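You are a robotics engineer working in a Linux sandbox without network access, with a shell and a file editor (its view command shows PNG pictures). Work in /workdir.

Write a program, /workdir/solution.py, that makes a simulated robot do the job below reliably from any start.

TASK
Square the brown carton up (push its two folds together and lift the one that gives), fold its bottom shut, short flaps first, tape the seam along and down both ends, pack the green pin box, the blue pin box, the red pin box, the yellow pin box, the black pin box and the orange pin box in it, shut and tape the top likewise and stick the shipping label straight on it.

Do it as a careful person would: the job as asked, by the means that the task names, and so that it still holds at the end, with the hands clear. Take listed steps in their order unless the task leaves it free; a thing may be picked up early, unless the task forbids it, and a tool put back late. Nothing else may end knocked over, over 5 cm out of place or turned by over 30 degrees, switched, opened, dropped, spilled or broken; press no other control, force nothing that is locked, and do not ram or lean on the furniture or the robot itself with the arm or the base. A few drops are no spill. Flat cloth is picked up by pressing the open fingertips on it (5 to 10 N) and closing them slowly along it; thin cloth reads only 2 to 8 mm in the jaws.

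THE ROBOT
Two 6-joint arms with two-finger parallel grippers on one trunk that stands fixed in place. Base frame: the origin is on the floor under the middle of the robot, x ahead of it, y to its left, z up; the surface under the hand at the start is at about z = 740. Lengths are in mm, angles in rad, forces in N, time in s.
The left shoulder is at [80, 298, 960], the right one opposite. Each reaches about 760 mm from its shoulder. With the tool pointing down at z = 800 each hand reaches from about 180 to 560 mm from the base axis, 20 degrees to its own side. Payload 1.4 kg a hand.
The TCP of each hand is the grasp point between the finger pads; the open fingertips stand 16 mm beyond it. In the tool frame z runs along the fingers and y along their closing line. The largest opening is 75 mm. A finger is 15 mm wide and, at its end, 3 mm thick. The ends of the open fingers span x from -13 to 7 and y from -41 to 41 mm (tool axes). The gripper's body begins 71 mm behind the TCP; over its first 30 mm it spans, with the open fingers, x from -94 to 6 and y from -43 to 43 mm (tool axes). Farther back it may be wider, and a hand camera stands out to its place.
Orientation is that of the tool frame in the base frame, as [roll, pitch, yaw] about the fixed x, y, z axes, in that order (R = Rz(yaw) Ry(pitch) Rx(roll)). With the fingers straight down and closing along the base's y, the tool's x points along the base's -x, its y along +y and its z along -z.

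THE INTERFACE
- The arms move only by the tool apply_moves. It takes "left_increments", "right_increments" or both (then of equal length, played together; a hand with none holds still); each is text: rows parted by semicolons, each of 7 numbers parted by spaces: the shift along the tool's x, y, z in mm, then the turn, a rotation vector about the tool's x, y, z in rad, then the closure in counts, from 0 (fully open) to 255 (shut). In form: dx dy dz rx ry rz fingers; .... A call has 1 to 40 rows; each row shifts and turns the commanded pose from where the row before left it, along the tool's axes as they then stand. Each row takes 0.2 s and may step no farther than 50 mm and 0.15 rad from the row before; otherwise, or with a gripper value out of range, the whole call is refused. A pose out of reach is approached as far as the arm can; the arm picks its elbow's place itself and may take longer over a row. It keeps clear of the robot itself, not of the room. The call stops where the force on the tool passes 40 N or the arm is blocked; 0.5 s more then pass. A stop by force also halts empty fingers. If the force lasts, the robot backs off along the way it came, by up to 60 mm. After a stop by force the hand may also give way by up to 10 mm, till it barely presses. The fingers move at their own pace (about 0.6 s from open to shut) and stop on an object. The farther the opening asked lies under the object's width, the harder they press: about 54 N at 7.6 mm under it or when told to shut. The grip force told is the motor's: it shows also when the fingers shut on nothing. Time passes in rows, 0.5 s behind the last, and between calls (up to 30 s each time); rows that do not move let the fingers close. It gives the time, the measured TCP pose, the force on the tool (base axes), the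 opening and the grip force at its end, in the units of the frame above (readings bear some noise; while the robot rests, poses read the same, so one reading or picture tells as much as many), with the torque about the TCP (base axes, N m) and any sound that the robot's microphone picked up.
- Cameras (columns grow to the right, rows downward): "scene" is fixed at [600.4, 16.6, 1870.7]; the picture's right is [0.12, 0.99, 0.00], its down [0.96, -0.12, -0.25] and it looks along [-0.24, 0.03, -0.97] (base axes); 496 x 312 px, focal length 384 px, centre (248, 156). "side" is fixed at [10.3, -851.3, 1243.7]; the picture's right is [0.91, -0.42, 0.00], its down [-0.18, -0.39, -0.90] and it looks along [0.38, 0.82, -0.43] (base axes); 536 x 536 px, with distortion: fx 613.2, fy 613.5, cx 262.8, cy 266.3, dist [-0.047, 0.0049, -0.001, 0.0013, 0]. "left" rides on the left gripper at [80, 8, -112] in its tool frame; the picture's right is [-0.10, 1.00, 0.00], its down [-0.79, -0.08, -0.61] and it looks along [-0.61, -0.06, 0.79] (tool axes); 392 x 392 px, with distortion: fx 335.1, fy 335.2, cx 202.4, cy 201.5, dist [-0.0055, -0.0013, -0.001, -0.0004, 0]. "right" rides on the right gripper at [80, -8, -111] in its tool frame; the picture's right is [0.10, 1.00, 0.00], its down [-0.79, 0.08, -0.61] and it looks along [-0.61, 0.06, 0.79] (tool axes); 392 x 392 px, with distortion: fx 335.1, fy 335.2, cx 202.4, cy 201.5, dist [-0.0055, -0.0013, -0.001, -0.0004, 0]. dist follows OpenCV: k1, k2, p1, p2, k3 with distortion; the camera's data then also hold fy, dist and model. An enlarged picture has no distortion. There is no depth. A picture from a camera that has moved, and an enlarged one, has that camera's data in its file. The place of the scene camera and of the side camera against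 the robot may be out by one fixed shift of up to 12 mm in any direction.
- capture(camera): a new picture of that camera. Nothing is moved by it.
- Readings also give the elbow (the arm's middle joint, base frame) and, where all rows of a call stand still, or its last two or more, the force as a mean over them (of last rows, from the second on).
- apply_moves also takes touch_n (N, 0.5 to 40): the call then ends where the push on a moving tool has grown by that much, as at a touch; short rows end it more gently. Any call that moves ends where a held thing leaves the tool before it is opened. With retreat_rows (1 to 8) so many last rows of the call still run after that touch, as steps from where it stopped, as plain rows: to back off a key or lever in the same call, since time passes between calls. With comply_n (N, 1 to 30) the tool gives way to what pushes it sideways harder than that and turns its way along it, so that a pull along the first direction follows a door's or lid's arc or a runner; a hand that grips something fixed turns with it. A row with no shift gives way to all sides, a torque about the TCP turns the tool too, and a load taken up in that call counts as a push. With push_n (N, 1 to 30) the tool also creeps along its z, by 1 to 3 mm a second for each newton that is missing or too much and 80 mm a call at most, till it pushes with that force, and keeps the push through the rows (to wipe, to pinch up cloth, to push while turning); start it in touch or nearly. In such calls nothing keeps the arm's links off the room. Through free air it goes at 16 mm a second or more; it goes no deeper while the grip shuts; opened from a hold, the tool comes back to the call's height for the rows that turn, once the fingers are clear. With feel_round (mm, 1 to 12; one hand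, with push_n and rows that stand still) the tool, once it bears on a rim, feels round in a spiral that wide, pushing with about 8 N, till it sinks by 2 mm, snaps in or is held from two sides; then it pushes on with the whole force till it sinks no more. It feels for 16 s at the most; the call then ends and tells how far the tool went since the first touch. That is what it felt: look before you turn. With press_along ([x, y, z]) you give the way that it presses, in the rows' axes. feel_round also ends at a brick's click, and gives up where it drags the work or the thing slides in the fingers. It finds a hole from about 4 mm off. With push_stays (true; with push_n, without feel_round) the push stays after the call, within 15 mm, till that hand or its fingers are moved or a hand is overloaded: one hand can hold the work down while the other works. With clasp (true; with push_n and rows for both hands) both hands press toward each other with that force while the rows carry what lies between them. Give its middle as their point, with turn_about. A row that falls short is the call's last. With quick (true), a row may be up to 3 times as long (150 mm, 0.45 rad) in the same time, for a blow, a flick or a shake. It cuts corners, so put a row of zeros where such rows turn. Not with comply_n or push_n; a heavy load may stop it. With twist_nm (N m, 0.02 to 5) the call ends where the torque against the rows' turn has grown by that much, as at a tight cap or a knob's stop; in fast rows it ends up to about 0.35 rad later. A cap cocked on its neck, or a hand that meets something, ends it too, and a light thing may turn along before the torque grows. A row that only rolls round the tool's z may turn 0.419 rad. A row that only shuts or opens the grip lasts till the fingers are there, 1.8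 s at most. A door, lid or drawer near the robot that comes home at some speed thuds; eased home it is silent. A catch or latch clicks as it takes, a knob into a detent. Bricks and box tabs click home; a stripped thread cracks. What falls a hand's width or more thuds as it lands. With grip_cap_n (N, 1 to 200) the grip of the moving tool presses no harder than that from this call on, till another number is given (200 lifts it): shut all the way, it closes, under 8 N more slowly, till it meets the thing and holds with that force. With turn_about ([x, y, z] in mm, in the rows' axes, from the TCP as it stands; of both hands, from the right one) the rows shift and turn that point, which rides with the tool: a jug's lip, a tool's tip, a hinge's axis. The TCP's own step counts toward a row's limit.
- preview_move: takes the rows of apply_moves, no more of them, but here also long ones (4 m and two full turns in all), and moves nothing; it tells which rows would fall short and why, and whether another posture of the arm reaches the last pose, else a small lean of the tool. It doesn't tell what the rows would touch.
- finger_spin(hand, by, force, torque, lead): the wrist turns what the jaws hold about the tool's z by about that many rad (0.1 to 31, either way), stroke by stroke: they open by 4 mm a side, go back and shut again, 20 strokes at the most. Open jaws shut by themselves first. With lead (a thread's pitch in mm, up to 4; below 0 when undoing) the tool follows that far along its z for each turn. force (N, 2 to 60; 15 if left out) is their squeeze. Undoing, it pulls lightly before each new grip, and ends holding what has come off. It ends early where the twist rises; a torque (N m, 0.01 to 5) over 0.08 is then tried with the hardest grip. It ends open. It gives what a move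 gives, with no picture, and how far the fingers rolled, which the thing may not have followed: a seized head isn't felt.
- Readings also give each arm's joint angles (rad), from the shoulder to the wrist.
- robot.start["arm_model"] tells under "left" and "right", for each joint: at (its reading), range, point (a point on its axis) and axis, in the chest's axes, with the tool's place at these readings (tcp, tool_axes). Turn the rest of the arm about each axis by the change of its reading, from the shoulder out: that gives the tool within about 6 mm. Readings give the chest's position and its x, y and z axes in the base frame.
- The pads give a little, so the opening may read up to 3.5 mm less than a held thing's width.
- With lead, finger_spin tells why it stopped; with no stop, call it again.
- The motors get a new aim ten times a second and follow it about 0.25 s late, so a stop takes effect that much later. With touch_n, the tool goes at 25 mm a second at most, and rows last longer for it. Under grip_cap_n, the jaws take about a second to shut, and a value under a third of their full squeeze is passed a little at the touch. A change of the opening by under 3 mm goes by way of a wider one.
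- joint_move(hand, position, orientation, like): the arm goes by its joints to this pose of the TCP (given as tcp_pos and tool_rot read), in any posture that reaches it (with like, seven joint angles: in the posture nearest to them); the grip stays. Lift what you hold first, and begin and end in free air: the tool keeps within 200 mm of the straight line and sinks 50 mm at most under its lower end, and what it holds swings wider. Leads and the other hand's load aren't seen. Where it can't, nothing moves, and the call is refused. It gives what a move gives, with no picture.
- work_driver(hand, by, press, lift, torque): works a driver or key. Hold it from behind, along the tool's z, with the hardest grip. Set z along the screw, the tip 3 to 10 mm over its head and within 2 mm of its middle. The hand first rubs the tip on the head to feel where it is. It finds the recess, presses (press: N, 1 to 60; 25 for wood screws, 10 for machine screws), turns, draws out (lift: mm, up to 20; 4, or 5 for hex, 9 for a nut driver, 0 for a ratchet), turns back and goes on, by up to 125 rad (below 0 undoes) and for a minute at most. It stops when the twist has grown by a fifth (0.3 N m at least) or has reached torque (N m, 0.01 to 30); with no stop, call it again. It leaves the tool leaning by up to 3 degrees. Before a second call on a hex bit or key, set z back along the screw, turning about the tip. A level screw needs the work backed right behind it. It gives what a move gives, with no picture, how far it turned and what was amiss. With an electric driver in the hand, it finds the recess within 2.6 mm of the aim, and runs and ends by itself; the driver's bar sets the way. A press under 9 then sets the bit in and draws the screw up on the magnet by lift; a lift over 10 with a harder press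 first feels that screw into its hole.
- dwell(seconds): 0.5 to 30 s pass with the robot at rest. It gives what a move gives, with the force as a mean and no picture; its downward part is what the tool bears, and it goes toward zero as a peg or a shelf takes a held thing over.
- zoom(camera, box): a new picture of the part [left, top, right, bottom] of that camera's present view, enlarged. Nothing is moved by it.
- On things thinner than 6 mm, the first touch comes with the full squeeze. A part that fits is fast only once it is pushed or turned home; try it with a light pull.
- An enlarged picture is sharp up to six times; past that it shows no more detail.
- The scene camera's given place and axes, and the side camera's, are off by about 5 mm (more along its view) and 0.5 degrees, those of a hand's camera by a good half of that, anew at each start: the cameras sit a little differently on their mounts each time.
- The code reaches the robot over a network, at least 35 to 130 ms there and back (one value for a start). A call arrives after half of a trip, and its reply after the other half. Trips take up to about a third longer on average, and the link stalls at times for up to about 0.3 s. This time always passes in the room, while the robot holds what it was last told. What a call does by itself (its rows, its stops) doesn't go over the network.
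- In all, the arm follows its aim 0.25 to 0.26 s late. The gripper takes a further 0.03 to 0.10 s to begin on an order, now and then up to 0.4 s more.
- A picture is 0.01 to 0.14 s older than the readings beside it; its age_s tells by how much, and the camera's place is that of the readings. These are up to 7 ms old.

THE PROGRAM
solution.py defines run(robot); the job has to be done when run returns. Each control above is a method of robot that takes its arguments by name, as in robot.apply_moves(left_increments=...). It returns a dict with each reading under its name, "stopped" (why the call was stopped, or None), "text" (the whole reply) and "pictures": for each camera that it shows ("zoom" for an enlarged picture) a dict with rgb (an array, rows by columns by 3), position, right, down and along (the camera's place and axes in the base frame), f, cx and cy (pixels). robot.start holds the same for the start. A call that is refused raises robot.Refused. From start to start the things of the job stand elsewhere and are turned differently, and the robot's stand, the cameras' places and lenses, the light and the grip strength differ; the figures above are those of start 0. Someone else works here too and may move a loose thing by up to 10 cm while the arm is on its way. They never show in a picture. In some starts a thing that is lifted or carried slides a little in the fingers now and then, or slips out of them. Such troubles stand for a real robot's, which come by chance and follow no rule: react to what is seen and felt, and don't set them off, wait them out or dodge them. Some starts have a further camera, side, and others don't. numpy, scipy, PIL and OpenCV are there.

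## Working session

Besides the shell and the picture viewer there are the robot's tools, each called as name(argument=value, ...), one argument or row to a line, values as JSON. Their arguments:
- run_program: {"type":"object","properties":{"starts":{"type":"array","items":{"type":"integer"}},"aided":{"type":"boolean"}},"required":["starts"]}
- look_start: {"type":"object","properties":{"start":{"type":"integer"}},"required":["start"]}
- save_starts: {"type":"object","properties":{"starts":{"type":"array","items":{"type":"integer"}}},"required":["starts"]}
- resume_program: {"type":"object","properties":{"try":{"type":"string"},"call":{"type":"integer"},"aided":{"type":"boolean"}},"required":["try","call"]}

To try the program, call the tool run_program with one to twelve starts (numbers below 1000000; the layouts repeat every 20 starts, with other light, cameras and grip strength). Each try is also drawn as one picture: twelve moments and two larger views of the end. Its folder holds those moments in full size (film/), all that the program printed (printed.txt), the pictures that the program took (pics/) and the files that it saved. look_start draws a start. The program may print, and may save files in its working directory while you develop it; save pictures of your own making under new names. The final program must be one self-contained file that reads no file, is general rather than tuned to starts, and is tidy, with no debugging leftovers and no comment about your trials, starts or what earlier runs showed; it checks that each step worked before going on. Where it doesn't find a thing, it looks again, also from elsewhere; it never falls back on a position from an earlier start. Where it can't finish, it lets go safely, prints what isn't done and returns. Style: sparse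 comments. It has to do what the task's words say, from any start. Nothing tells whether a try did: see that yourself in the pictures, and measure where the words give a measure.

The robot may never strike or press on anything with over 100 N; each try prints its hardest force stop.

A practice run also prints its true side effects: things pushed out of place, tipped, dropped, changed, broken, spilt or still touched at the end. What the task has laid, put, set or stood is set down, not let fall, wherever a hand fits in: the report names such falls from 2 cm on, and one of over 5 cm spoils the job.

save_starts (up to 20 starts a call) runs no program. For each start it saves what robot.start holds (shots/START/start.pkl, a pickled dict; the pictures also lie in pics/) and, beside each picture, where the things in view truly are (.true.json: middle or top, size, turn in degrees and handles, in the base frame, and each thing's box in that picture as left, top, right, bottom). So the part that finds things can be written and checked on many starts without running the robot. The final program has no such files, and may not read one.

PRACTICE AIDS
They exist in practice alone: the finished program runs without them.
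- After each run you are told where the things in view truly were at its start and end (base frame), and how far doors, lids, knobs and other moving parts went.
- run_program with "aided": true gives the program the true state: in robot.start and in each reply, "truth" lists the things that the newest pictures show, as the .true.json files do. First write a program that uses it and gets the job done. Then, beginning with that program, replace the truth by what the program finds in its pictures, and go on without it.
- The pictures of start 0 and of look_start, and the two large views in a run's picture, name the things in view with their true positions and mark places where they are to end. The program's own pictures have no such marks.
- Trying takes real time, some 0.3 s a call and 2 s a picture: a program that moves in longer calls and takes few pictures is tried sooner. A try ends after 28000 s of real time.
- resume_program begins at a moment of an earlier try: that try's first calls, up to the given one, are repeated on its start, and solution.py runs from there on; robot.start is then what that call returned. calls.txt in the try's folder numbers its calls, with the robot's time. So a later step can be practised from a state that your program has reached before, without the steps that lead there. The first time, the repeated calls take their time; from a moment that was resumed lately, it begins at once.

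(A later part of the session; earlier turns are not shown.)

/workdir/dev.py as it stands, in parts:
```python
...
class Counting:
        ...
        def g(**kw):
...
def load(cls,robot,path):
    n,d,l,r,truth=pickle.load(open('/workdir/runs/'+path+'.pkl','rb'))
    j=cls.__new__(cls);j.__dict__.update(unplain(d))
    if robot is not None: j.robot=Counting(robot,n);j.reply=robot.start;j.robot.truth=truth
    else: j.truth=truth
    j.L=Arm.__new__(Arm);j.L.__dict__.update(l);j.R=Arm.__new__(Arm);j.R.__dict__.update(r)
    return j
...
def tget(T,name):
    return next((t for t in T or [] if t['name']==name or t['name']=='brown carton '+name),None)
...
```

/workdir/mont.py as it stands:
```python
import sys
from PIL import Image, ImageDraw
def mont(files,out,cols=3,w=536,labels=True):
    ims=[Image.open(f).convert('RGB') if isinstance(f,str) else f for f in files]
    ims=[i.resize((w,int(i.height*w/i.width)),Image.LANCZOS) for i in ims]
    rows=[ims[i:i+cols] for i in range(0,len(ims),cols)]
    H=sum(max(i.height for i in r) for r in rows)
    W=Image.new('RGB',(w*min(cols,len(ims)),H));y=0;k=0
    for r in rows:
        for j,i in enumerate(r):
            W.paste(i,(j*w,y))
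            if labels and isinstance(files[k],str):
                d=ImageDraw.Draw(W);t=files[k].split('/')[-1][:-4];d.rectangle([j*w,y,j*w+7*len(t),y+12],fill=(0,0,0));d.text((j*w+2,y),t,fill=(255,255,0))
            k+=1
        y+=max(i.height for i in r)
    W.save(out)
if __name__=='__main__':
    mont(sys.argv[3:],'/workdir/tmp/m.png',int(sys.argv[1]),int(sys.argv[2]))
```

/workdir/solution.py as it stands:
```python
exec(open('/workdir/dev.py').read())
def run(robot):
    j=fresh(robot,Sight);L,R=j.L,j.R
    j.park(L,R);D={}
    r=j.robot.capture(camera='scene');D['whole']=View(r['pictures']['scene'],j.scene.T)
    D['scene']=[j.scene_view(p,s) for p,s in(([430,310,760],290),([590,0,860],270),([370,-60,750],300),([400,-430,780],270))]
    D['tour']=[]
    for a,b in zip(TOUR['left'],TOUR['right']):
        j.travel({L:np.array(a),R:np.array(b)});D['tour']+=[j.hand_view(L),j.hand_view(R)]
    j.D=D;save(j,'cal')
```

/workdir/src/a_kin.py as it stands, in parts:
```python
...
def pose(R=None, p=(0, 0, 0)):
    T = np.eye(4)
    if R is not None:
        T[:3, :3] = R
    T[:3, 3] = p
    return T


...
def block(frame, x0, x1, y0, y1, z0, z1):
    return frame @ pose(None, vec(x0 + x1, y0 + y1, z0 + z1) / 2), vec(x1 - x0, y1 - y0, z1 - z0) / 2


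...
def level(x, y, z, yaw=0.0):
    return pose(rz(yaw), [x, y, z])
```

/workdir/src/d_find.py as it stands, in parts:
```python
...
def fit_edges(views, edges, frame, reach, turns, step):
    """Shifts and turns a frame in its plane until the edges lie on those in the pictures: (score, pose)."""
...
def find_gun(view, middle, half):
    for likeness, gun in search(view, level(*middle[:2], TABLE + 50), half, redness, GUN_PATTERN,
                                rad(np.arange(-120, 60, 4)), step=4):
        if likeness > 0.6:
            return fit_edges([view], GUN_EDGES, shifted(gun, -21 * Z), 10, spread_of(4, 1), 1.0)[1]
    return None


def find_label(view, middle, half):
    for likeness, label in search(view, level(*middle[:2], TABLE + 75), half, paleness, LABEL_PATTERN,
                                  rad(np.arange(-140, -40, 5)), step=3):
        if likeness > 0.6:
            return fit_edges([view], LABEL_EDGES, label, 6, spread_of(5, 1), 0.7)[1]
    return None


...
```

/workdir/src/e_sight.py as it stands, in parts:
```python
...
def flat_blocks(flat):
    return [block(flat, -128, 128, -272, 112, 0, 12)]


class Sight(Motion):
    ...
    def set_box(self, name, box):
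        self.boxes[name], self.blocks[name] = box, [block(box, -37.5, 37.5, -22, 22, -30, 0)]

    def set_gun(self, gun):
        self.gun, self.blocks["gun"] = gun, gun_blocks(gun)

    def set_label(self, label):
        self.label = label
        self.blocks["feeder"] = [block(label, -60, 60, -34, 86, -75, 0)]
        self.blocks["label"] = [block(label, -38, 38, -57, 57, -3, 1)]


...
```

```bash
cd /workdir && for r in 026 027 029 030 031 033 034 035; do echo "=== $r"; cat runs/${r}_start0/solution.py; done
```

```text
=== 026
exec(open('/workdir/dev.py').read())
def run(robot):
    j=load(Motion,robot,'024_start0/ck_r160');L,R=j.L,j.R
    look=lambda n:look2(j,n,(410,-40,920))
    M=pose(rz(rad(7)),[428,-44,913])
    def hand(arm,W,z,out=4):
        s=arm.side
        return M@tip([-42,-s*(113+out-W/2),z],-Z+.05*X,-X)
    def go(W,z,out=4,**k):
        for a in(L,R): a.fingers=counts(W)
        j.move({a:hand(a,W,z,out) for a in(L,R)},**k)
    log([mg(a,[hand(a,75,z) for z in(60,0,-25)]) for a in(L,R)])
    j.move({a:shifted(a.aim,Z*30) for a in(L,R)})
    go(75,55,8);j.settle({a:a.aim for a in(L,R)});look('over');state(j)
    for a in(L,R): a.loads={'p':(-Z*3,[0,0,16])}
    go(75,-25,8,step=10,rest=3);look('down');state(j);save(j,'down')
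    for W in (55,35,20,8):
        go(W,-25,2,step=5,rest=3);look(f'w{W}');state(j);log(L.squeeze,R.squeeze)
    go(75,-25,8,step=10,rest=3)
    for a in(L,R): a.loads={}
    go(75,55,8);look('rel');save(j,'rel')
=== 027
exec(open('/workdir/dev.py').read())
def run(robot):
    j=load(Motion,robot,'026_start0/ck_down');L,R=j.L,j.R
    look=lambda n:look2(j,n,(400,-40,920))
    M=pose(rz(rad(7)),[427,-42,913])
    def hand(M,arm,W,z,out=4):
        return M@tip([-42,-arm.side*(113+out-W/2),z],-Z+.05*X,-X)
    for a in(L,R): a.fingers=counts(6)
    j.move({a:hand(M,a,8,-25,2) for a in(L,R)},step=8,grip_cap_n=20)
    j.hold(L,R,rows=3);look('pinch');state(j)
    for a in(L,R): a.loads={};a.last=a.now;a.cmd=a.read.copy() if j.reply['stopped'] else a.cmd
    M2=pose(rz(rad(35)),[400,-50,913])
    log([mg(a,[hand(M2,a,8,z,2) for z in(-25,55)]) for a in(L,R)])
    j.move({a:[hand(M,a,8,-15,2)]+[hand(blend(M,M2,s),a,8,-15,2) for s in(.33,.66,1)]+[hand(M2,a,8,-26,2)] for a in(L,R)},step=12,rest=2);look('moved');state(j)
    for a in(L,R): a.fingers=counts(75)
    j.move({a:hand(M2,a,75,-25,8) for a in(L,R)},step=10,rest=1,grip_cap_n=200)
    j.move({a:hand(M2,a,75,30,8) for a in(L,R)});T=look('rel')
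    c=tget(T,'brown carton');yaw=rad(c['yaw']+90);M=pose(rz(yaw),[*c['centre'][:2],917])@pose(None,[81.5,0,0]);j.M=M;log(M[:3,3])
    def fl(arm,e,th,rho,v,out=0,pitch=40,lean=25):
        t=rad(th);s=arm.side
        p=vec(e*80,v,0)+rho*(-e*X*np.sin(t)+Z*np.cos(t))+(4+out)*(e*X*np.cos(t)+Z*np.sin(t))
        z=s*Y*np.tan(rad(lean))-Z+X*np.tan(rad(pitch))
        return tip(at(M,p),M[:3,:3]@z,-X)
    near=lambda t,o=0:fl(R,-1,t,58,0,o,np.interp(t,[0,90],[45,30]),20)
    far=lambda t,o=0:fl(L,1,t,58,0,o,np.interp(t,[0,90],[-25,-20]),45)
    log(mg(R,[near(t) for t in(0,45,90)]),mg(L,[far(t) for t in(0,45,90)]))
    L.fingers=R.fingers=255
    j.move({a:tip(at(M,[-30,-a.side*170,70]),M[:3,:3]@(a.side*Y*.6-Z+.3*X),-X) for a in (L,R)})
    j.move({R:[shifted(near(0,35),M[:3,:3]@vec(0,-150,10)),near(0,20)],L:[shifted(far(0,25),M[:3,:3]@vec(0,150,10)),far(0,20)]});j.settle({a:a.aim for a in(L,R)});look('pre');state(j);save(j,'pre')
    for a,b in((0,30),(30,60),(60,90)):
        for h,e in((R,-1),(L,1)): h.loads={'p':(M[:3,:3]@(-e*X*np.cos(rad(b))-Z*np.sin(rad(b)))*4,[0,0,16])}
        j.move({R:[near(t) for t in np.linspace(a,b,4)],L:[far(t) for t in np.linspace(a,b,4)]},step=8,rest=3);look(f'f{b}');state(j)
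    for a in (L,R): a.loads={'p':(-Z*8,[0,0,16])}
    j.move({R:near(90),L:far(90)},rest=5);look('press');state(j);save(j,'shut')
    j.robot.dwell(seconds=20);look('held')
    for a in (L,R): a.loads={}
    j.move({R:[near(t) for t in np.linspace(90,20,5)],L:[far(t) for t in np.linspace(90,20,5)]},step=12,rest=3);look('rel');save(j,'roof')
=== 029
exec(open('/workdir/dev.py').read())
def run(robot):
    j=load(Motion,robot,'027_start0/ck_pre');L,R=j.L,j.R;M=j.M;Mr=M[:3,:3]
    look=lambda n:look2(j,n,(400,-40,920))
    psi=rad(35)
    def P(e,th,ph,W,rho=60,out=0,v=15):
        t,p=rad(th),rad(ph)
        up=lambda a:vec(-e*np.sin(a),0,np.cos(a));n=lambda a:vec(e*np.cos(a),0,np.sin(a))
        c=vec(e*80,v,0)+rho*up(t)+(3+out)*n(t)-W/2*n(p)
        return M@tip(c,-up(p)*np.cos(psi)-Y*np.sin(psi),Y)
    def N(th,rho,out=0,v=0):
        t=rad(th);p=vec(-80,v,0)+rho*vec(np.sin(t),0,np.cos(t))+(8+out)*vec(-np.cos(t),0,np.sin(t))
        return M@tip(p,Y*.45-Z+X*np.tan(rad(np.interp(th,[0,90],[55,40]))),-X)
    tp=[0,0,14]
    j.move({R:N(0,-5,15),L:[shifted(L.aim,Mr@vec(10,0,50)),P(1,0,0,3,105)]})
    L.fingers=counts(40);j.settle({L:L.aim,R:R.aim});j.move({L:P(1,0,0,3)},step=15)
    j.grip(L,0)
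    L.loads={'p':(-Z*5,tp)}
    j.move({L:[P(1,t,t,3) for t in (10,20,30,40,55)]},turn=.09,rest=2)
    j.move({R:N(0,-5,-3)},step=8,rest=2);look('t55');state(j);save(j,'t55')
    L.fingers=counts(30);L.loads={'p':(Mr@vec(-2.5,0,-7),tp)};R.loads={'p':(Mr@vec(2.5,0,0),tp)}
    j.move({L:[P(1,58,50,15),P(1,62,40,30),P(1,70,25,30)],R:R.aim},turn=.12,step=10,rest=2);look('t70');state(j)
    L.loads={'p':(Mr@vec(0,0,-9),tp)};R.loads={}
    j.move({L:[P(1,80,10,30),P(1,90,-5,30)],R:R.aim},turn=.12,step=10,rest=1)
    L.fingers=255;L.loads={'p':(Mr@vec(0,0,-15),tp)}
    j.move({L:[P(1,90,-10,15,56,3),P(1,90,-15,0,54,3)],R:R.aim},turn=.12,step=10,rest=3);look('t90');state(j);save(j,'t90')
    j.move({R:[N(0,20,12),N(0,66,12,-5)]})
    for a,b,f in((0,30,4),(30,60,4),(60,90,6)):
        d=vec(np.cos(rad(b)),0,-np.sin(rad(b)))*f
        R.loads={'p':(Mr@d,tp)};L.loads={'p':(Mr@vec(-d[0]*.7,0,-15),tp)}
        j.move({R:[N(t,np.interp(t,[0,90],[66,55]),0,np.interp(t,[0,90],[-5,-35])) for t in np.linspace(a,b,4)],L:L.aim},step=8,rest=3);look(f'f{b}');state(j)
    L.fingers=counts(50)
    j.move({L:[P(1,90,-12,25,54,3),P(1,90,-6,50,54,3),P(1,90,0,50,54,3)]},step=8,rest=2);look('both');state(j)
    R.loads={};j.move({R:[shifted(R.aim,Mr@vec(-20,-40,50)),tip([300,-300,900],[.3,0,-1],-X)]});look('hold');state(j);save(j,'hold')
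=== 030
exec(open('/workdir/dev.py').read())
def run(robot):
    j=load(Motion,robot,'029_start0/ck_t90');L,R=j.L,j.R;M=j.M;Mr=M[:3,:3]
    look=lambda n,c=(400,-40,920),s=220:look2(j,n,c,s)
    psi=rad(35)
    def P(e,th,ph,W,rho=60,out=0,v=15):
        t,p=rad(th),rad(ph)
        up=lambda a:vec(-e*np.sin(a),0,np.cos(a));n=lambda a:vec(e*np.cos(a),0,np.sin(a))
        c=vec(e*80,v,0)+rho*up(t)+(3+out)*n(t)-W/2*n(p)
        return M@tip(c,-up(p)*np.cos(psi)-Y*np.sin(psi),Y)
    def N(th,rho,out=0,v=0):
        t=rad(th);p=vec(-80,v,0)+rho*vec(np.sin(t),0,np.cos(t))+(6+out)*vec(-np.cos(t),0,np.sin(t))
        return M@tip(p,Y*.7-Z+X*np.tan(rad(np.interp(th,[0,90],[55,45]))),-X)
    tp=[0,0,14]
    j.move({R:[N(0,20,12,-30),N(0,66,12,-60)]})
    for a,b,f in((0,30,4),(30,60,5),(60,90,9)):
        d=vec(np.cos(rad(b)),0,-np.sin(rad(b)))*f
        R.loads={'p':(Mr@d,tp)};L.loads={'p':(Mr@vec(-d[0]*.7,0,-15),tp)}
        j.move({R:[N(t,np.interp(t,[0,90],[66,60]),0,-65) for t in np.linspace(a,b,4)],L:L.aim},step=8,rest=3)
    look(f'f{b}');state(j)
    L.fingers=counts(50)
    j.move({L:[P(1,90,-14,25,54,3),P(1,90,-8,50,54,3),P(1,90,0,50,54,3)]},step=8,rest=2);look('both');state(j)
    R.loads={};j.move({R:[shifted(R.aim,Mr@vec(-20,-40,50)),tip([330,-300,900],[.3,0,-1],-X)]});look('hold');state(j);save(j,'hold')
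    G=pose(rz(rad(-5)),[457,-279,769])@pose(None,[141.5,-50.5,0])
    def pick(T,H):
        R.fingers=counts(55);j.swing({R:shifted(T,Z*110)});j.move({R:shifted(T,Z*45)});j.settle({R:R.aim});j.move({R:T},step=15);j.settle({R:T})
        j.grip(R,0);R.loads={'w':(Z*4.8,at(inv(H),[-125,45,0]))};j.move({R:shifted(T,Z*50)},step=15,rest=2)
    H=natural(30,-190);pick(G@H,H)
    G2=pose(rz(rad(-65)),[430,-330,769])@pose(None,[190,-33.3,0]);log(mg(R,[G2@H,G2@flipped(20,-190),shifted(G2@flipped(20,-190),Z*110)]))
    j.move({R:[shifted(G@H,Z*70),shifted(G2@H,Z*70),shifted(G2@H,Z*15)]});j.settle({R:R.aim});j.move({R:G2@H},step=8)
    R.loads={};j.move({R:G2@H},rest=2);j.grip(R,55);j.move({R:shifted(G2@H,Z*110)})
    T=look('turned',(430,-350,800));G2=gun_pose(T);j.G2=G2
    H=flipped(20,-190);j.H=H;R.bias*=0;pick(G2@H,H);T=look('flip',(430,-350,800));log(at(R.now@inv(H),[-141.5,50.5,0]));state(j)
    t=Mr[:,1];g=lambda s,h,lam:gun_at(at(M,[0,s,3+h]),t,rad(lam))@H
    log(mg(R,[g(-190,30,15),g(-125,-45,15),g(-120,12,20),g(0,12,35),g(125,12,48),g(128,-65,48),g(128,-65,28)]))
    j.move({R:shifted(G2@H,Z*190)});j.swing({R:g(-220,20,15)});j.move({R:g(-150,-45,15)});j.settle({R:R.aim});T=look('ready',(440,-140,930));log(at(R.now@inv(H),[-141.5,50.5,0]));state(j);save(j,'ready')
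=== 031
exec(open('/workdir/dev.py').read())
def run(robot):
    j=load(Motion,robot,'030_start0/ck_ready');L,R=j.L,j.R;H=j.H
    M=pose(rz(rad(36)),[400,-45,920]);j.M=M;Mr=M[:3,:3];t=Mr[:,1]
    g=lambda s,h,lam:gun_at(at(M,[0,s,h]),t,rad(lam))@H
    rp=at(inv(H),[0,0,0]);rol=lambda:at(inv(M)@R.now@inv(H),[0,0,0])
    def look(n,size=110):
        T=shot(j,n,at(M,rol()),size);log(n,brief(T),rol(),Mr.T@R.force,names(T),at(R.now@inv(H),[-141.5,50.5,0]))
    def press(ft,fz): R.loads['p']=(t*ft-Z*fz,rp)
    j.move({R:g(-126,-48,12)},step=6,rest=2);press(4,0);j.move({R:g(-125,-48,12)},rest=5);look('wall');save(j,'wall')
    j.move({R:g(-125,-20,12)},step=5,rest=2);look('up')
    j.move({R:g(-125,-2,12)},step=5,rest=1)
    for a in (30,60,90):
        press(4*np.cos(rad(a))+1,7*np.sin(rad(a)));j.move({R:g(-113-12*np.cos(rad(a)),12*np.sin(rad(a)),14)},step=4,rest=1)
    look('corner')
    j.move({R:g(-70,12,16)},step=5,rest=2);look('top');save(j,'top')
=== 033
exec(open('/workdir/dev.py').read())
def compliance(arm,point):
    T,P,W=chain(arm.side,arm.q);J=np.cross(W,at(T,point)-P);return J.T@(J/STIFFNESS[:,None])
def run(robot):
    j=load(Motion,robot,'031_start0/ck_wall');L,R=j.L,j.R;H=j.H
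    M=j.M;Mr=M[:3,:3];u,t=Mr[:,0],Mr[:,1]
    g=lambda s,h,lam:gun_at(at(M,[0,s,h]),t,rad(lam))@H
    rp=at(inv(H),[0,0,0]);rol=lambda:at(inv(M)@R.now@inv(H),[0,0,0])
    def look(n,size=110,c=None):
        T=shot(j,n,at(M,c if c is not None else rol()),size);log(n,brief(T),rol(),names(T),at(R.now@inv(H),[-141.5,50.5,0]))
    drag=np.array([3.,0.])
    def step(s,h,a,lam,fn):
        a=rad(a);n=t*np.cos(a)-Z*np.sin(a);w=t*np.sin(a)+Z*np.cos(a);B=np.column_stack([w,u])
        R.loads['p']=(n*fn+B@drag,rp)
        j.move({R:g(s,h,lam)},step=5)
        C=compliance(R,rp);Ce=B.T@(C-np.outer(C@n,C@n)/(n@C@n))@B
        e=at(M,[0,s,h])-at(R.now,rp)
        drag[:]=np.clip(drag+.7*np.linalg.solve(Ce,B.T@e),-10,12)
        log(f'{s:.0f} {h:.0f}',rol(),'drag',drag,'F',Mr.T@R.force,'dr',Mr.T@deg(rotvec(R.aim[:3,:3]@R.now[:3,:3].T)),'L',at(inv(M)@L.now,[0,0,14]))
    log(Mr.T@compliance(R,rp)@Mr)
    for h in (-40,-30,-20,-10,-2): step(-125,h,0,12,4)
    look('up')
    for a in (25,50,75,90): step(-113-12*np.cos(rad(a)),12*np.sin(rad(a)),a,14,4+a/30)
    look('corner')
    for s in (-103,-90,-75): step(s,12,90,16,8)
    look('top');j.drag=drag;save(j,'top')
=== 034
exec(open('/workdir/dev.py').read())
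def run(robot):
    j=load(Motion,robot,'033_start0/ck_top');L,R=j.L,j.R;H=j.H
    M=j.M;Mr=M[:3,:3];u,t=Mr[:,0],Mr[:,1]
    g=lambda s,h,lam:gun_at(at(M,[0,s,h]),t,rad(lam))@H
    rp=at(inv(H),[0,0,0]);rol=lambda:at(inv(M)@R.now@inv(H),[0,0,0])
    def look(n,size=260,c=None):
        T=shot(j,n,at(M,c if c is not None else [0,60,60]),size);log(n,brief(T),rol(),names(T),at(R.now@inv(H),[-141.5,50.5,0]))
    def step(s,h,lam,ft,fz,st=6):
        R.loads['p']=(t*ft+Z*fz,rp)
        j.move({R:g(s,h,lam)},step=st)
        log(f'{s:.0f} {h:.0f}',rol(),'F',Mr.T@R.force,'dr',Mr.T@deg(rotvec(R.aim[:3,:3]@R.now[:3,:3].T)),'L',at(inv(M)@L.now,[0,0,14]))
    step(-70,6,16,1,-7)
    P=lambda uu,v,h:M@tip([uu,v,h],-Z-X*.35-Y*.35,Y)
    log(mg(L,[P(60,-20,0),P(60,20,0),P(60,20,40)]))
    L.loads={};j.move({L:shifted(L.aim,Z*25)},step=10);L.fingers=255;look('loff')
    j.move({L:[P(60,0,30),P(60,-10,0)]},step=12);L.loads={'p':(-Z*14,[0,0,14])};j.move({L:P(60,-10,0)},rest=2);look('lon');save(j,'lon')
    for s in (-40,0,40,70,90): 
        step(s,6,np.interp(s,[-70,90],[16,46]),3,-6)
        if s in(0,): look(f's{s}')
    look('s90');shot(j,'sc',at(M,[0,60,60]),300,('scene',));save(j,'s90')
=== 035
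exec(open('/workdir/dev.py').read())
def run(robot):
    j=load(Motion,robot,'034_start0/ck_lon');L,R=j.L,j.R;H=j.H
    M=j.M;Mr=M[:3,:3];u,t=Mr[:,0],Mr[:,1]
    g=lambda s,h,lam:gun_at(at(M,[0,s,h]),t,rad(lam))@H
    rp=at(inv(H),[0,0,0]);rol=lambda:at(inv(M)@R.now@inv(H),[0,0,0])
    def look(n,size=200,c=None):
        T=shot(j,n,at(M,c if c is not None else [0,60,20]),size);log(n,brief(T),rol(),names(T),at(R.now@inv(H),[-141.5,50.5,0]))
    def step(s,h,lam,ft,fz,st=6):
        R.loads['p']=(t*ft+Z*fz,rp)
        j.move({R:g(s,h,lam)},step=st)
        log(f'{s:.0f} {h:.0f}',rol(),'F',Mr.T@R.force,'dr',Mr.T@deg(rotvec(R.aim[:3,:3]@R.now[:3,:3].T)))
    L.loads={};j.move({L:[shifted(L.aim,Z*30),tip([400,150,980],[.3,0,-1],-X)]});j.swing({L:tip([250,560,950],[0,.3,-1],-Y)})
    for s in (-40,0,40,70,90): 
        step(s,5,np.interp(s,[-70,90],[16,46]),.7,-5)
    look('s90');save(j,'s90')
    for s,ft,fz in ((100,.5,-4),(106,.3,-3),(112,.2,-2),(118,0,-2),(124,0,-2),(130,0,-2),(136,0,-2)):
        step(s,5,48,ft,fz)
        if rol()[2]<-4: break
    look('corner',120,[0,110,0]);save(j,'corner')
    for h in (-15,-30,-45,-60): step(124,h,48,-1.3,-1)
    look('down',120,[0,110,0]);save(j,'down')
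    for lam in (40,32,24): step(124,-60,lam,-1.3,-1);look(f'l{lam}',120,[0,110,0])
```

View /workdir/start0/pics/000_side.png

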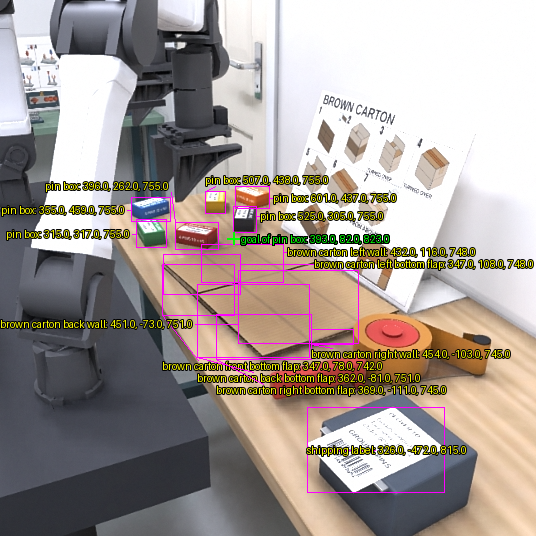

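View /workdir/start0/pics/000_scene.png

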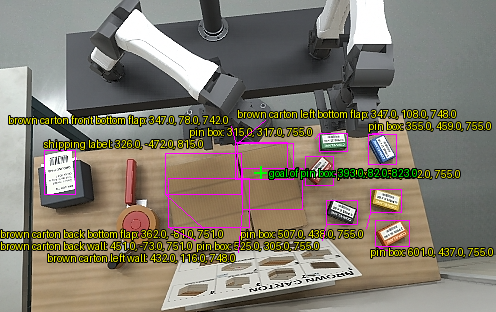

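```bash
cd /workdir && ls shots/2 shots/2/pics 2>/dev/null; python3 - <<'E'
import json,glob
f=glob.glob('/workdir/shots/2/**/*scene*.true.json',recursive=True)[0]
T=json.load(open(f))
print(type(T), T.keys() if isinstance(T,dict) else '')
for t in (T if isinstance(T,list) else T['things']):
    if 'wall' not in t['name'] and 'flap' not in t['name']: print({k:v for k,v in t.items() if k!='box'})
E
cat t_pin.py | head -50
```

```text
shots/2:
pics
start.pkl

shots/2/pics:
000_left.json
000_left.png
000_left.true.json
000_right.json
000_right.png
000_right.true.json
000_scene.json
000_scene.png
000_scene.true.json
000_side.json
000_side.png
000_side.true.json
<class 'dict'> dict_keys(['time_s', 'things'])
{'name': 'brown carton', 'centre': [334.0, 56.0, 742.0], 'size': [220.0, 96.0, 4.0], 'yaw': -86.0, 'tilt': 0, 'foot_top_z': [740.0, 743.0]}
{'name': 'pin box', 'centre': [253.0, 223.0, 755.0], 'size': [75.0, 44.0, 30.0], 'yaw': -28.0, 'tilt': 0, 'foot_top_z': [740.0, 770.0]}
{'name': 'brown carton inside', 'top': [292.0, 53.0, 823.0], 'size': [208.0, 148.0], 'yaw': -86.0}
{'name': 'pin box', 'centre': [357.0, 432.0, 755.0], 'size': [75.0, 44.0, 30.0], 'yaw': -26.0, 'tilt': 0, 'foot_top_z': [740.0, 770.0]}
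{'name': 'pin box', 'centre': [356.0, 272.0, 755.0], 'size': [75.0, 44.0, 30.0], 'yaw': 175.0, 'tilt': 0, 'foot_top_z': [740.0, 770.0]}
{'name': 'pin box', 'centre': [234.0, 397.0, 755.0], 'size': [75.0, 44.0, 30.0], 'yaw': 14.0, 'tilt': 0, 'foot_top_z': [740.0, 770.0]}
{'name': 'pin box', 'centre': [459.0, 279.0, 755.0], 'size': [75.0, 44.0, 30.0], 'yaw': -33.0, 'tilt': 0, 'foot_top_z': [740.0, 770.0]}
{'name': 'pin box', 'centre': [470.0, 378.0, 755.0], 'size': [75.0, 44.0, 30.0], 'yaw': 120.0, 'tilt': 0, 'foot_top_z': [740.0, 770.0]}
{'name': 'shipping label', 'centre': [402.0, -497.0, 815.0], 'size': [76.0, 114.0, 0.0], 'yaw': -111.0, 'tilt': 0, 'foot_top_z': [814.0, 816.0]}
import sys,itertools
exec(open('/workdir/src/a_kin.py').read())
np.set_printoptions(precision=1,suppress=True,linewidth=200)
def gun_at(p,t,lam):
    a=-(Z*np.cos(lam)+t*np.sin(lam));b=-t*np.cos(lam)+Z*np.sin(lam)
    return pose(np.column_stack([a,b,np.cross(a,b)]),p)
def flipped(ph,a0):
    s,c=np.sin(rad(ph)),np.cos(rad(ph));return pose(axes([s,0,-c],[c,0,s]),[a0,33.3,-2])
def tip(p,z,x,back=16):
    Rm=axes(z,x);return pose(Rm,np.asarray(p,float)-back*Rm[:,2])
def balls(side,T):
    q,m=ik(side,T);T,P,W=chain(side,q)
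    A=rz(side*q[0]);knee=P[2]+A@ry(q[1]+q[2]-math.pi/2)@vec(60,0,60)
    out=[]
    def seg(a,b,r,n):
        for s in np.linspace(0,1,n): out.append([*(a+(b-a)*s),r])
    seg(P[1],P[2],40,8);seg(knee,P[3],36,6);seg(P[3],P[4],42,3)
    seg(P[4],at(T,[-44,0,-90]),40,3)
    for p,r in(([-75,0,-85],42),([-15,0,-85],42),([-25,0,-50],28),([-5,0,-15],15),([40,0,-110],12),([80,0,-112],20)): out.append([*at(T,p),r])
    return np.array(out),m
GUN=np.array([[-285,33,0,18],[-255,33,0,18],[-225,33,0,18],[-195,33,0,18],[-106,58,0,58],[-60,20,0,32],[-150,30,0,32],[0,0,0,28]],float)
def gunballs(G): return np.c_[at(G,GUN[:,:3]),GUN[:,3]]
def clear(A,B): return (np.linalg.norm(A[:,None,:3]-B[None,:,:3],axis=2)-A[:,None,3]-B[None,:,3]).min()
if __name__=='__main__':
    M=pose(rz(rad(36)),[400,-45,920]);t=M[:3,1];H=flipped(20,-190)
    Lb,_=balls(-1,M@tip([60,-10,0],-Z-X*.35-Y*.35,Y))
    for s,lam in((31,27),(48,33)):
        G=gun_at(at(M,[0,s,5]),t,rad(lam));print(s,clear(Lb,balls(1,G@H)[0]),clear(Lb,gunballs(G)))
    for top in(920,842):
      for xc in(320,400):
        for yc in(-45,-100,-150,-200):
          for yaw in(20,30,40,50,60):
            M=pose(rz(rad(yaw)),[xc,yc,top]);t=M[:3,1]
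            path=[(-150,-45,12),(-125,12,14),(0,12,30),(125,12,42),(125,-50,42)]
            Gs=[gun_at(at(M,[0,s,h]),t,rad(l)) for s,h,l in path]
            RB=[balls(1,G@H) for G in Gs];mr=min(b[1] for b in RB)
            if mr<.1: print(top,xc,yc,yaw,'right',round(mr,2));continue
            RR=np.vstack([RB[3][0],RB[4][0],gunballs(Gs[3]),gunballs(Gs[4])])
            best=(-99,)
            for v,a,b,xd in itertools.product((-20,20,60,90),(0,.35,.7,1.1),(-.3,0,.4,.8),(Y,-X,unit(Y-X),unit(X+Y))):
                Lb,m=balls(-1,M@tip([60,v,0],-Z-X*a-Y*b,xd))
                if m<.15: continue
                c=clear(Lb,RR)
                if c>best[0]: best=(round(c),v,a,b,xd,round(m,2))
            print(top,xc,yc,yaw,'right',round(mr,2),best)
```

```bash
cd /workdir && cat > t_lay20.py <<'E'
exec(open('dev.py').read())
import json
class Fake:
    def __init__(s,k): s.start=pickle.load(open(f'shots/{k}/start.pkl','rb'))
for k in range(20):
    if os.path.exists(f'tmp/lay{k}.pkl'): continue
    T=[]
    for f in _g.glob(f'shots/{k}/pics/*.true.json'):
        for t in json.load(open(f))['things']:
            if not any(t['name']==o['name'] and t.get('centre')==o.get('centre') for o in T): T.append(t)
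    j=Sight(Fake(k));names={t['name'] for t in T if 'carton' not in t['name']}
    lf=next((t for t in T if 'leaflet' in t['name']),None);g=tget(T,'red tape gun');c=tget(T,'brown carton');l=tget(T,'shipping label')
    if g: gun=level(*g['centre'][:2],769,rad(g['yaw']))@pose(None,[141.5,-50.5,0])
    else: gun=find_gun(j.scene,vec(450,-380),(260,260))
    if lf: j.leaflet=level(lf['centre'][0]-68,lf['centre'][1],740)
    else:
        best=max(((fit_edges([j.scene],[(0,0,-210,210,0)]+[(20,290,y,y,0) for y in (-210,210)]+[(297,297,-210,210,0)],level(x,-30,740)@pose(ry(LEAFLET_LEAN-math.pi/2)),130,[0.],4.)+(x,)) for x in range(460,670,15)),key=lambda a:a[0])
        P=best[1];j.leaflet=level(best[2],P[1,3],740);print('leaf',best[0],P[:3,3])
    j.blocks["leaflet"] = [block(j.leaflet @ pose(ry(LEAFLET_LEAN)), -2, 70, -214, 214, 0, 310), block(j.leaflet, 0, 136, -214, 214, 0, 60)]
    j.blocks["wall"] = [block(j.leaflet, 130, 300, -1000, 1000, -100, 1000)]
    for n,t in zip(COLOURS,[t for t in T if t['name']=='pin box']): j.set_box(n,level(*t['centre'][:2],770,rad(t['yaw'])))
    j.set_gun(gun);j.set_label(level(*l['centre'][:2],815,rad(l['yaw'])) if l else find_label(j.scene,vec(380,-550),(230,180)))
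    j.carton=level(*c['centre'][:2],740,rad(c['yaw']+90));j.blocks['carton']=flat_blocks(j.carton)
    print(k,names,len(j.boxes),j.leaflet[:2,3],j.carton[:2,3],j.gun[:2,3],j.label[:2,3])
    pickle.dump({a:getattr(j,a) for a in('leaflet','gun','label','carton','boxes','blocks')},open(f'tmp/lay{k}.pkl','wb'))
E
python3 t_lay20.py
cat >> dev.py <<'E'
class Fake:
    def __init__(s,k): s.start=pickle.load(open(f'/workdir/shots/{k}/start.pkl','rb'))
def lay(cls,k):
    j=cls(Fake(k));j.__dict__.update(pickle.load(open(f'/workdir/tmp/lay{k}.pkl','rb')));return j
def plot(j,extra=(),title='',sc=.3):
    im=np.full((int(800*sc),int(1400*sc),3),255,np.uint8)
    px=lambda P:np.int32(np.c_[(750-P[:,1])*sc*1.0-10,(820-P[:,0])*sc])
    def draw(b,c):
        T,h=b;P=at(T,np.array([[sx*h[0],sy*h[1],0] for sx,sy in((1,1),(1,-1),(-1,-1),(-1,1))]));cv2.polylines(im,[px(P)],True,c,1,cv2.LINE_AA)
    draw(block(j.leaflet,-345,135,-590,520,0,0),(180,150,100));draw(PLATFORM,(128,128,128))
    for n,bs in j.blocks.items():
        if n not in('table','wall'):
            for b in bs[n=='leaflet':]: draw(b,(0,0,0))
    for bs,c in extra:
        for b in bs: draw(b,c)
    cv2.putText(im,title,(3,12),0,.4,(0,0,200),1,cv2.LINE_AA);return Image.fromarray(im)
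E
cat > t_p.py <<'E'
exec(open('dev.py').read())
from mont import mont
ims=[]
for k in range(20):
    j=lay(Sight,k);ims.append(plot(j,title=f'{k} {j.leaflet[:2,3].round()}'))
mont(ims,'tmp/m.png',4,420)
E
python3 t_p.py
```

```text
leaf 0.4707510150664034 [489.  -18.  780.6]
2 {'pin box', 'shipping label'} 6 [475. -18.] [334.  56.] [ 490.4 -391. ] [ 402. -497.]
leaf 0.5419286649826675 [541.7 -88.7 759.5]
7 {'pin box', 'shipping label'} 6 [535.  -88.7] [379. -47.] [ 574.8 -429.8] [ 295. -572.]
leaf 0.45326631111011173 [601.7  32.8 759.6]
8 {'pin box', 'shipping label'} 6 [595.   32.8] [432.  64.] [ 569.7 -341.9] [ 448. -455.]
leaf 0.5312483715035065 [591.6 -43.5 773.8]
11 {'pin box', 'shipping label'} 6 [580.  -43.5] [397.  26.] [ 701.3 -423.1] [ 418. -536.]
leaf 0.2811577612893623 [533.5  82.2 779.1]
13 {'pin box', 'shipping label'} 6 [520.   82.2] [358. 127.] [ 557.7 -303.9] [ 481. -416.]
leaf 0.5844892535293311 [498.9 -37.1 765.8]
14 {'pin box', 'shipping label'} 6 [490.  -37.1] [325.  35.] [ 499.7 -396.4] [ 325. -495.]
leaf 0.4167655253270913 [581.1   4.4 743.2]Traceback (most recent call last):
  File "/workdir/t_lay20.py", line 22, in <module>
    j.set_gun(gun);j.set_label(level(*l['centre'][:2],815,rad(l['yaw'])) if l else find_label(j.scene,vec(380,-550),(230,180)))
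    ~~~~~~~~~^^^^^
  File "/workdir/src/e_sight.py", line 115, in set_gun
    self.gun, self.blocks["gun"] = gun, gun_blocks(gun)
                                        ~~~~~~~~~~^^^^^
  File "/workdir/src/e_sight.py", line 8, in gun_blocks
    return [block(gun, -297, -160, 21, 45, -29, 16), block(gun, -165, -50, 4, 114, -29, 29),
            ~~~~~^^^^^^^^^^^^^^^^^^^^^^^^^^^^^^^^^^
  File "/workdir/src/a_kin.py", line 171, in block
    return frame @ pose(None, vec(x0 + x1, y0 + y1, z0 + z1) / 2), vec(x1 - x0, y1 - y0, z1 - z0) / 2
           ~~~~~~^~~~~~~~~~~~~~~~~~~~~~~~~~~~~~~~~~~~~~~~~~~~~~~~
ValueError: matmul: Input operand 0 does not have enough dimensions (has 0, gufunc core with signature (n?,k),(k,m?)->(n?,m?) requires 1)
Traceback (most recent call last):
  File "/workdir/t_p.py", line 5, in <module>
    j=lay(Sight,k);ims.append(plot(j,title=f'{k} {j.leaflet[:2,3].round()}'))
  File "<string>", line 78, in lay
FileNotFoundError: [Errno 2] No such file or directory: '/workdir/tmp/lay16.pkl'
```

View /workdir/tmp/m.png

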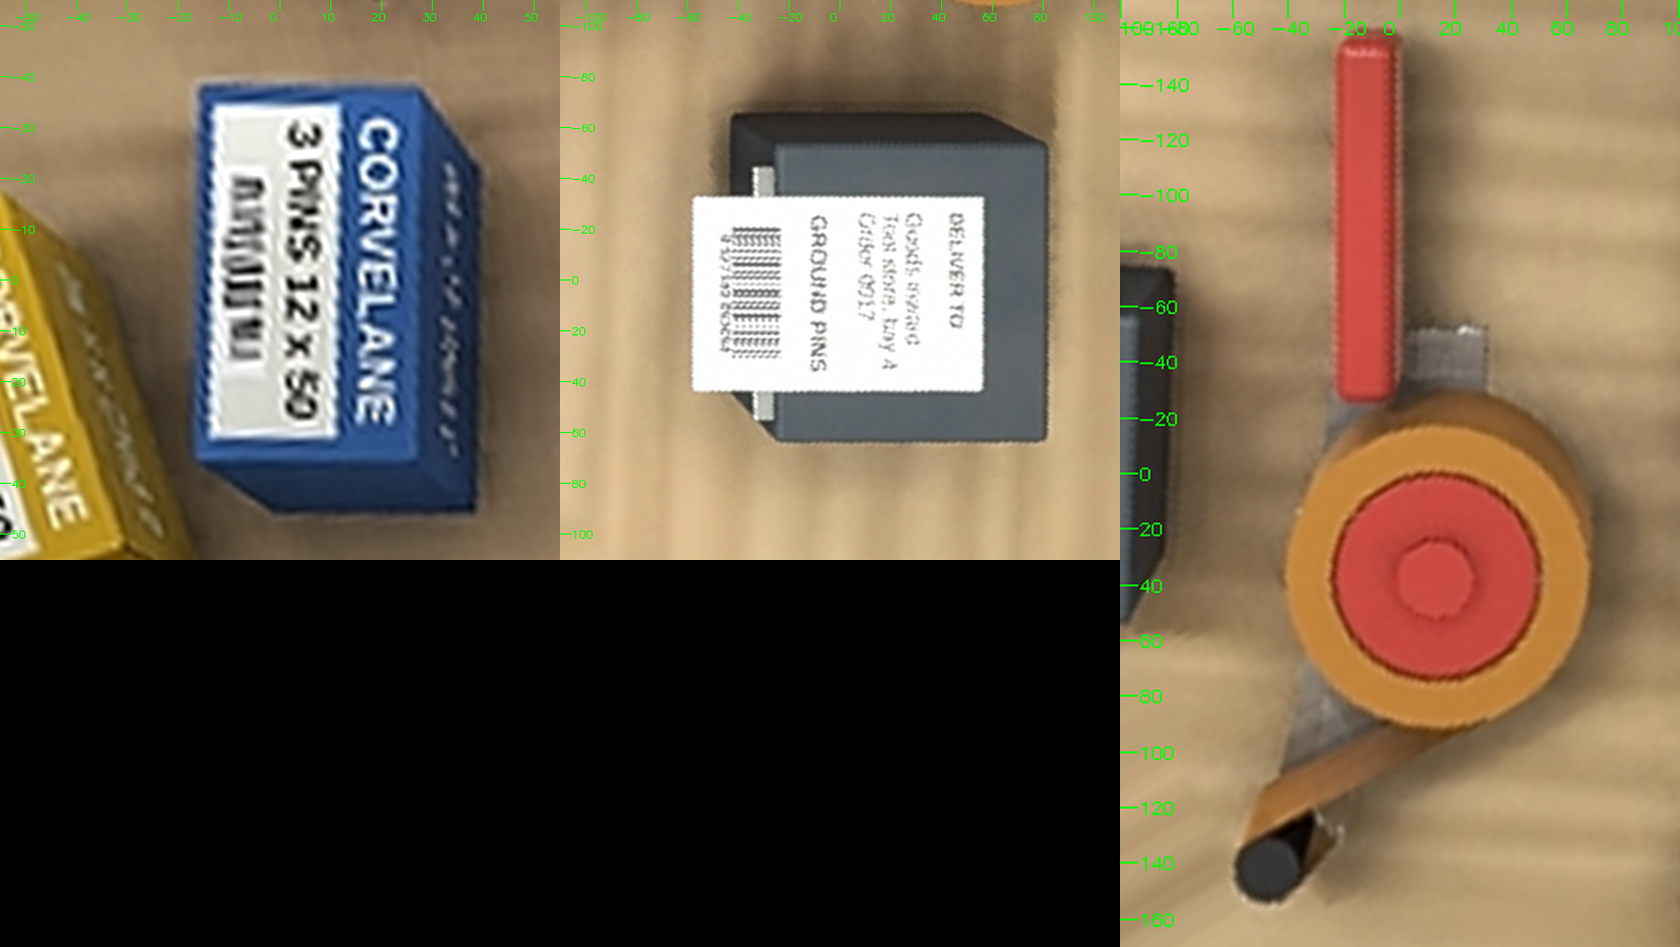

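```bash
cd /workdir && rm -f tmp/m.png && sed -i "s/^    j.set_gun(gun);/    gun=gun if gun is not None else level(j.leaflet[0,3]+10,j.leaflet[1,3]-390,769)\n    j.set_gun(gun);/" t_lay20.py && python3 t_lay20.py && python3 t_p.py
```

```text
leaf 0.4167655253270913 [581.1   4.4 743.2]
16 {'pin box', 'shipping label'} 6 [580.    4.4] [439.  57.] [ 590.  -385.6] [ 511. -459.]
leaf 0.47591518379791437 [585.   65.9 754.5]
19 {'pin box', 'shipping label'} 6 [580.   65.9] [390. 115.] [ 619.4 -291.3] [ 415. -419.]
```

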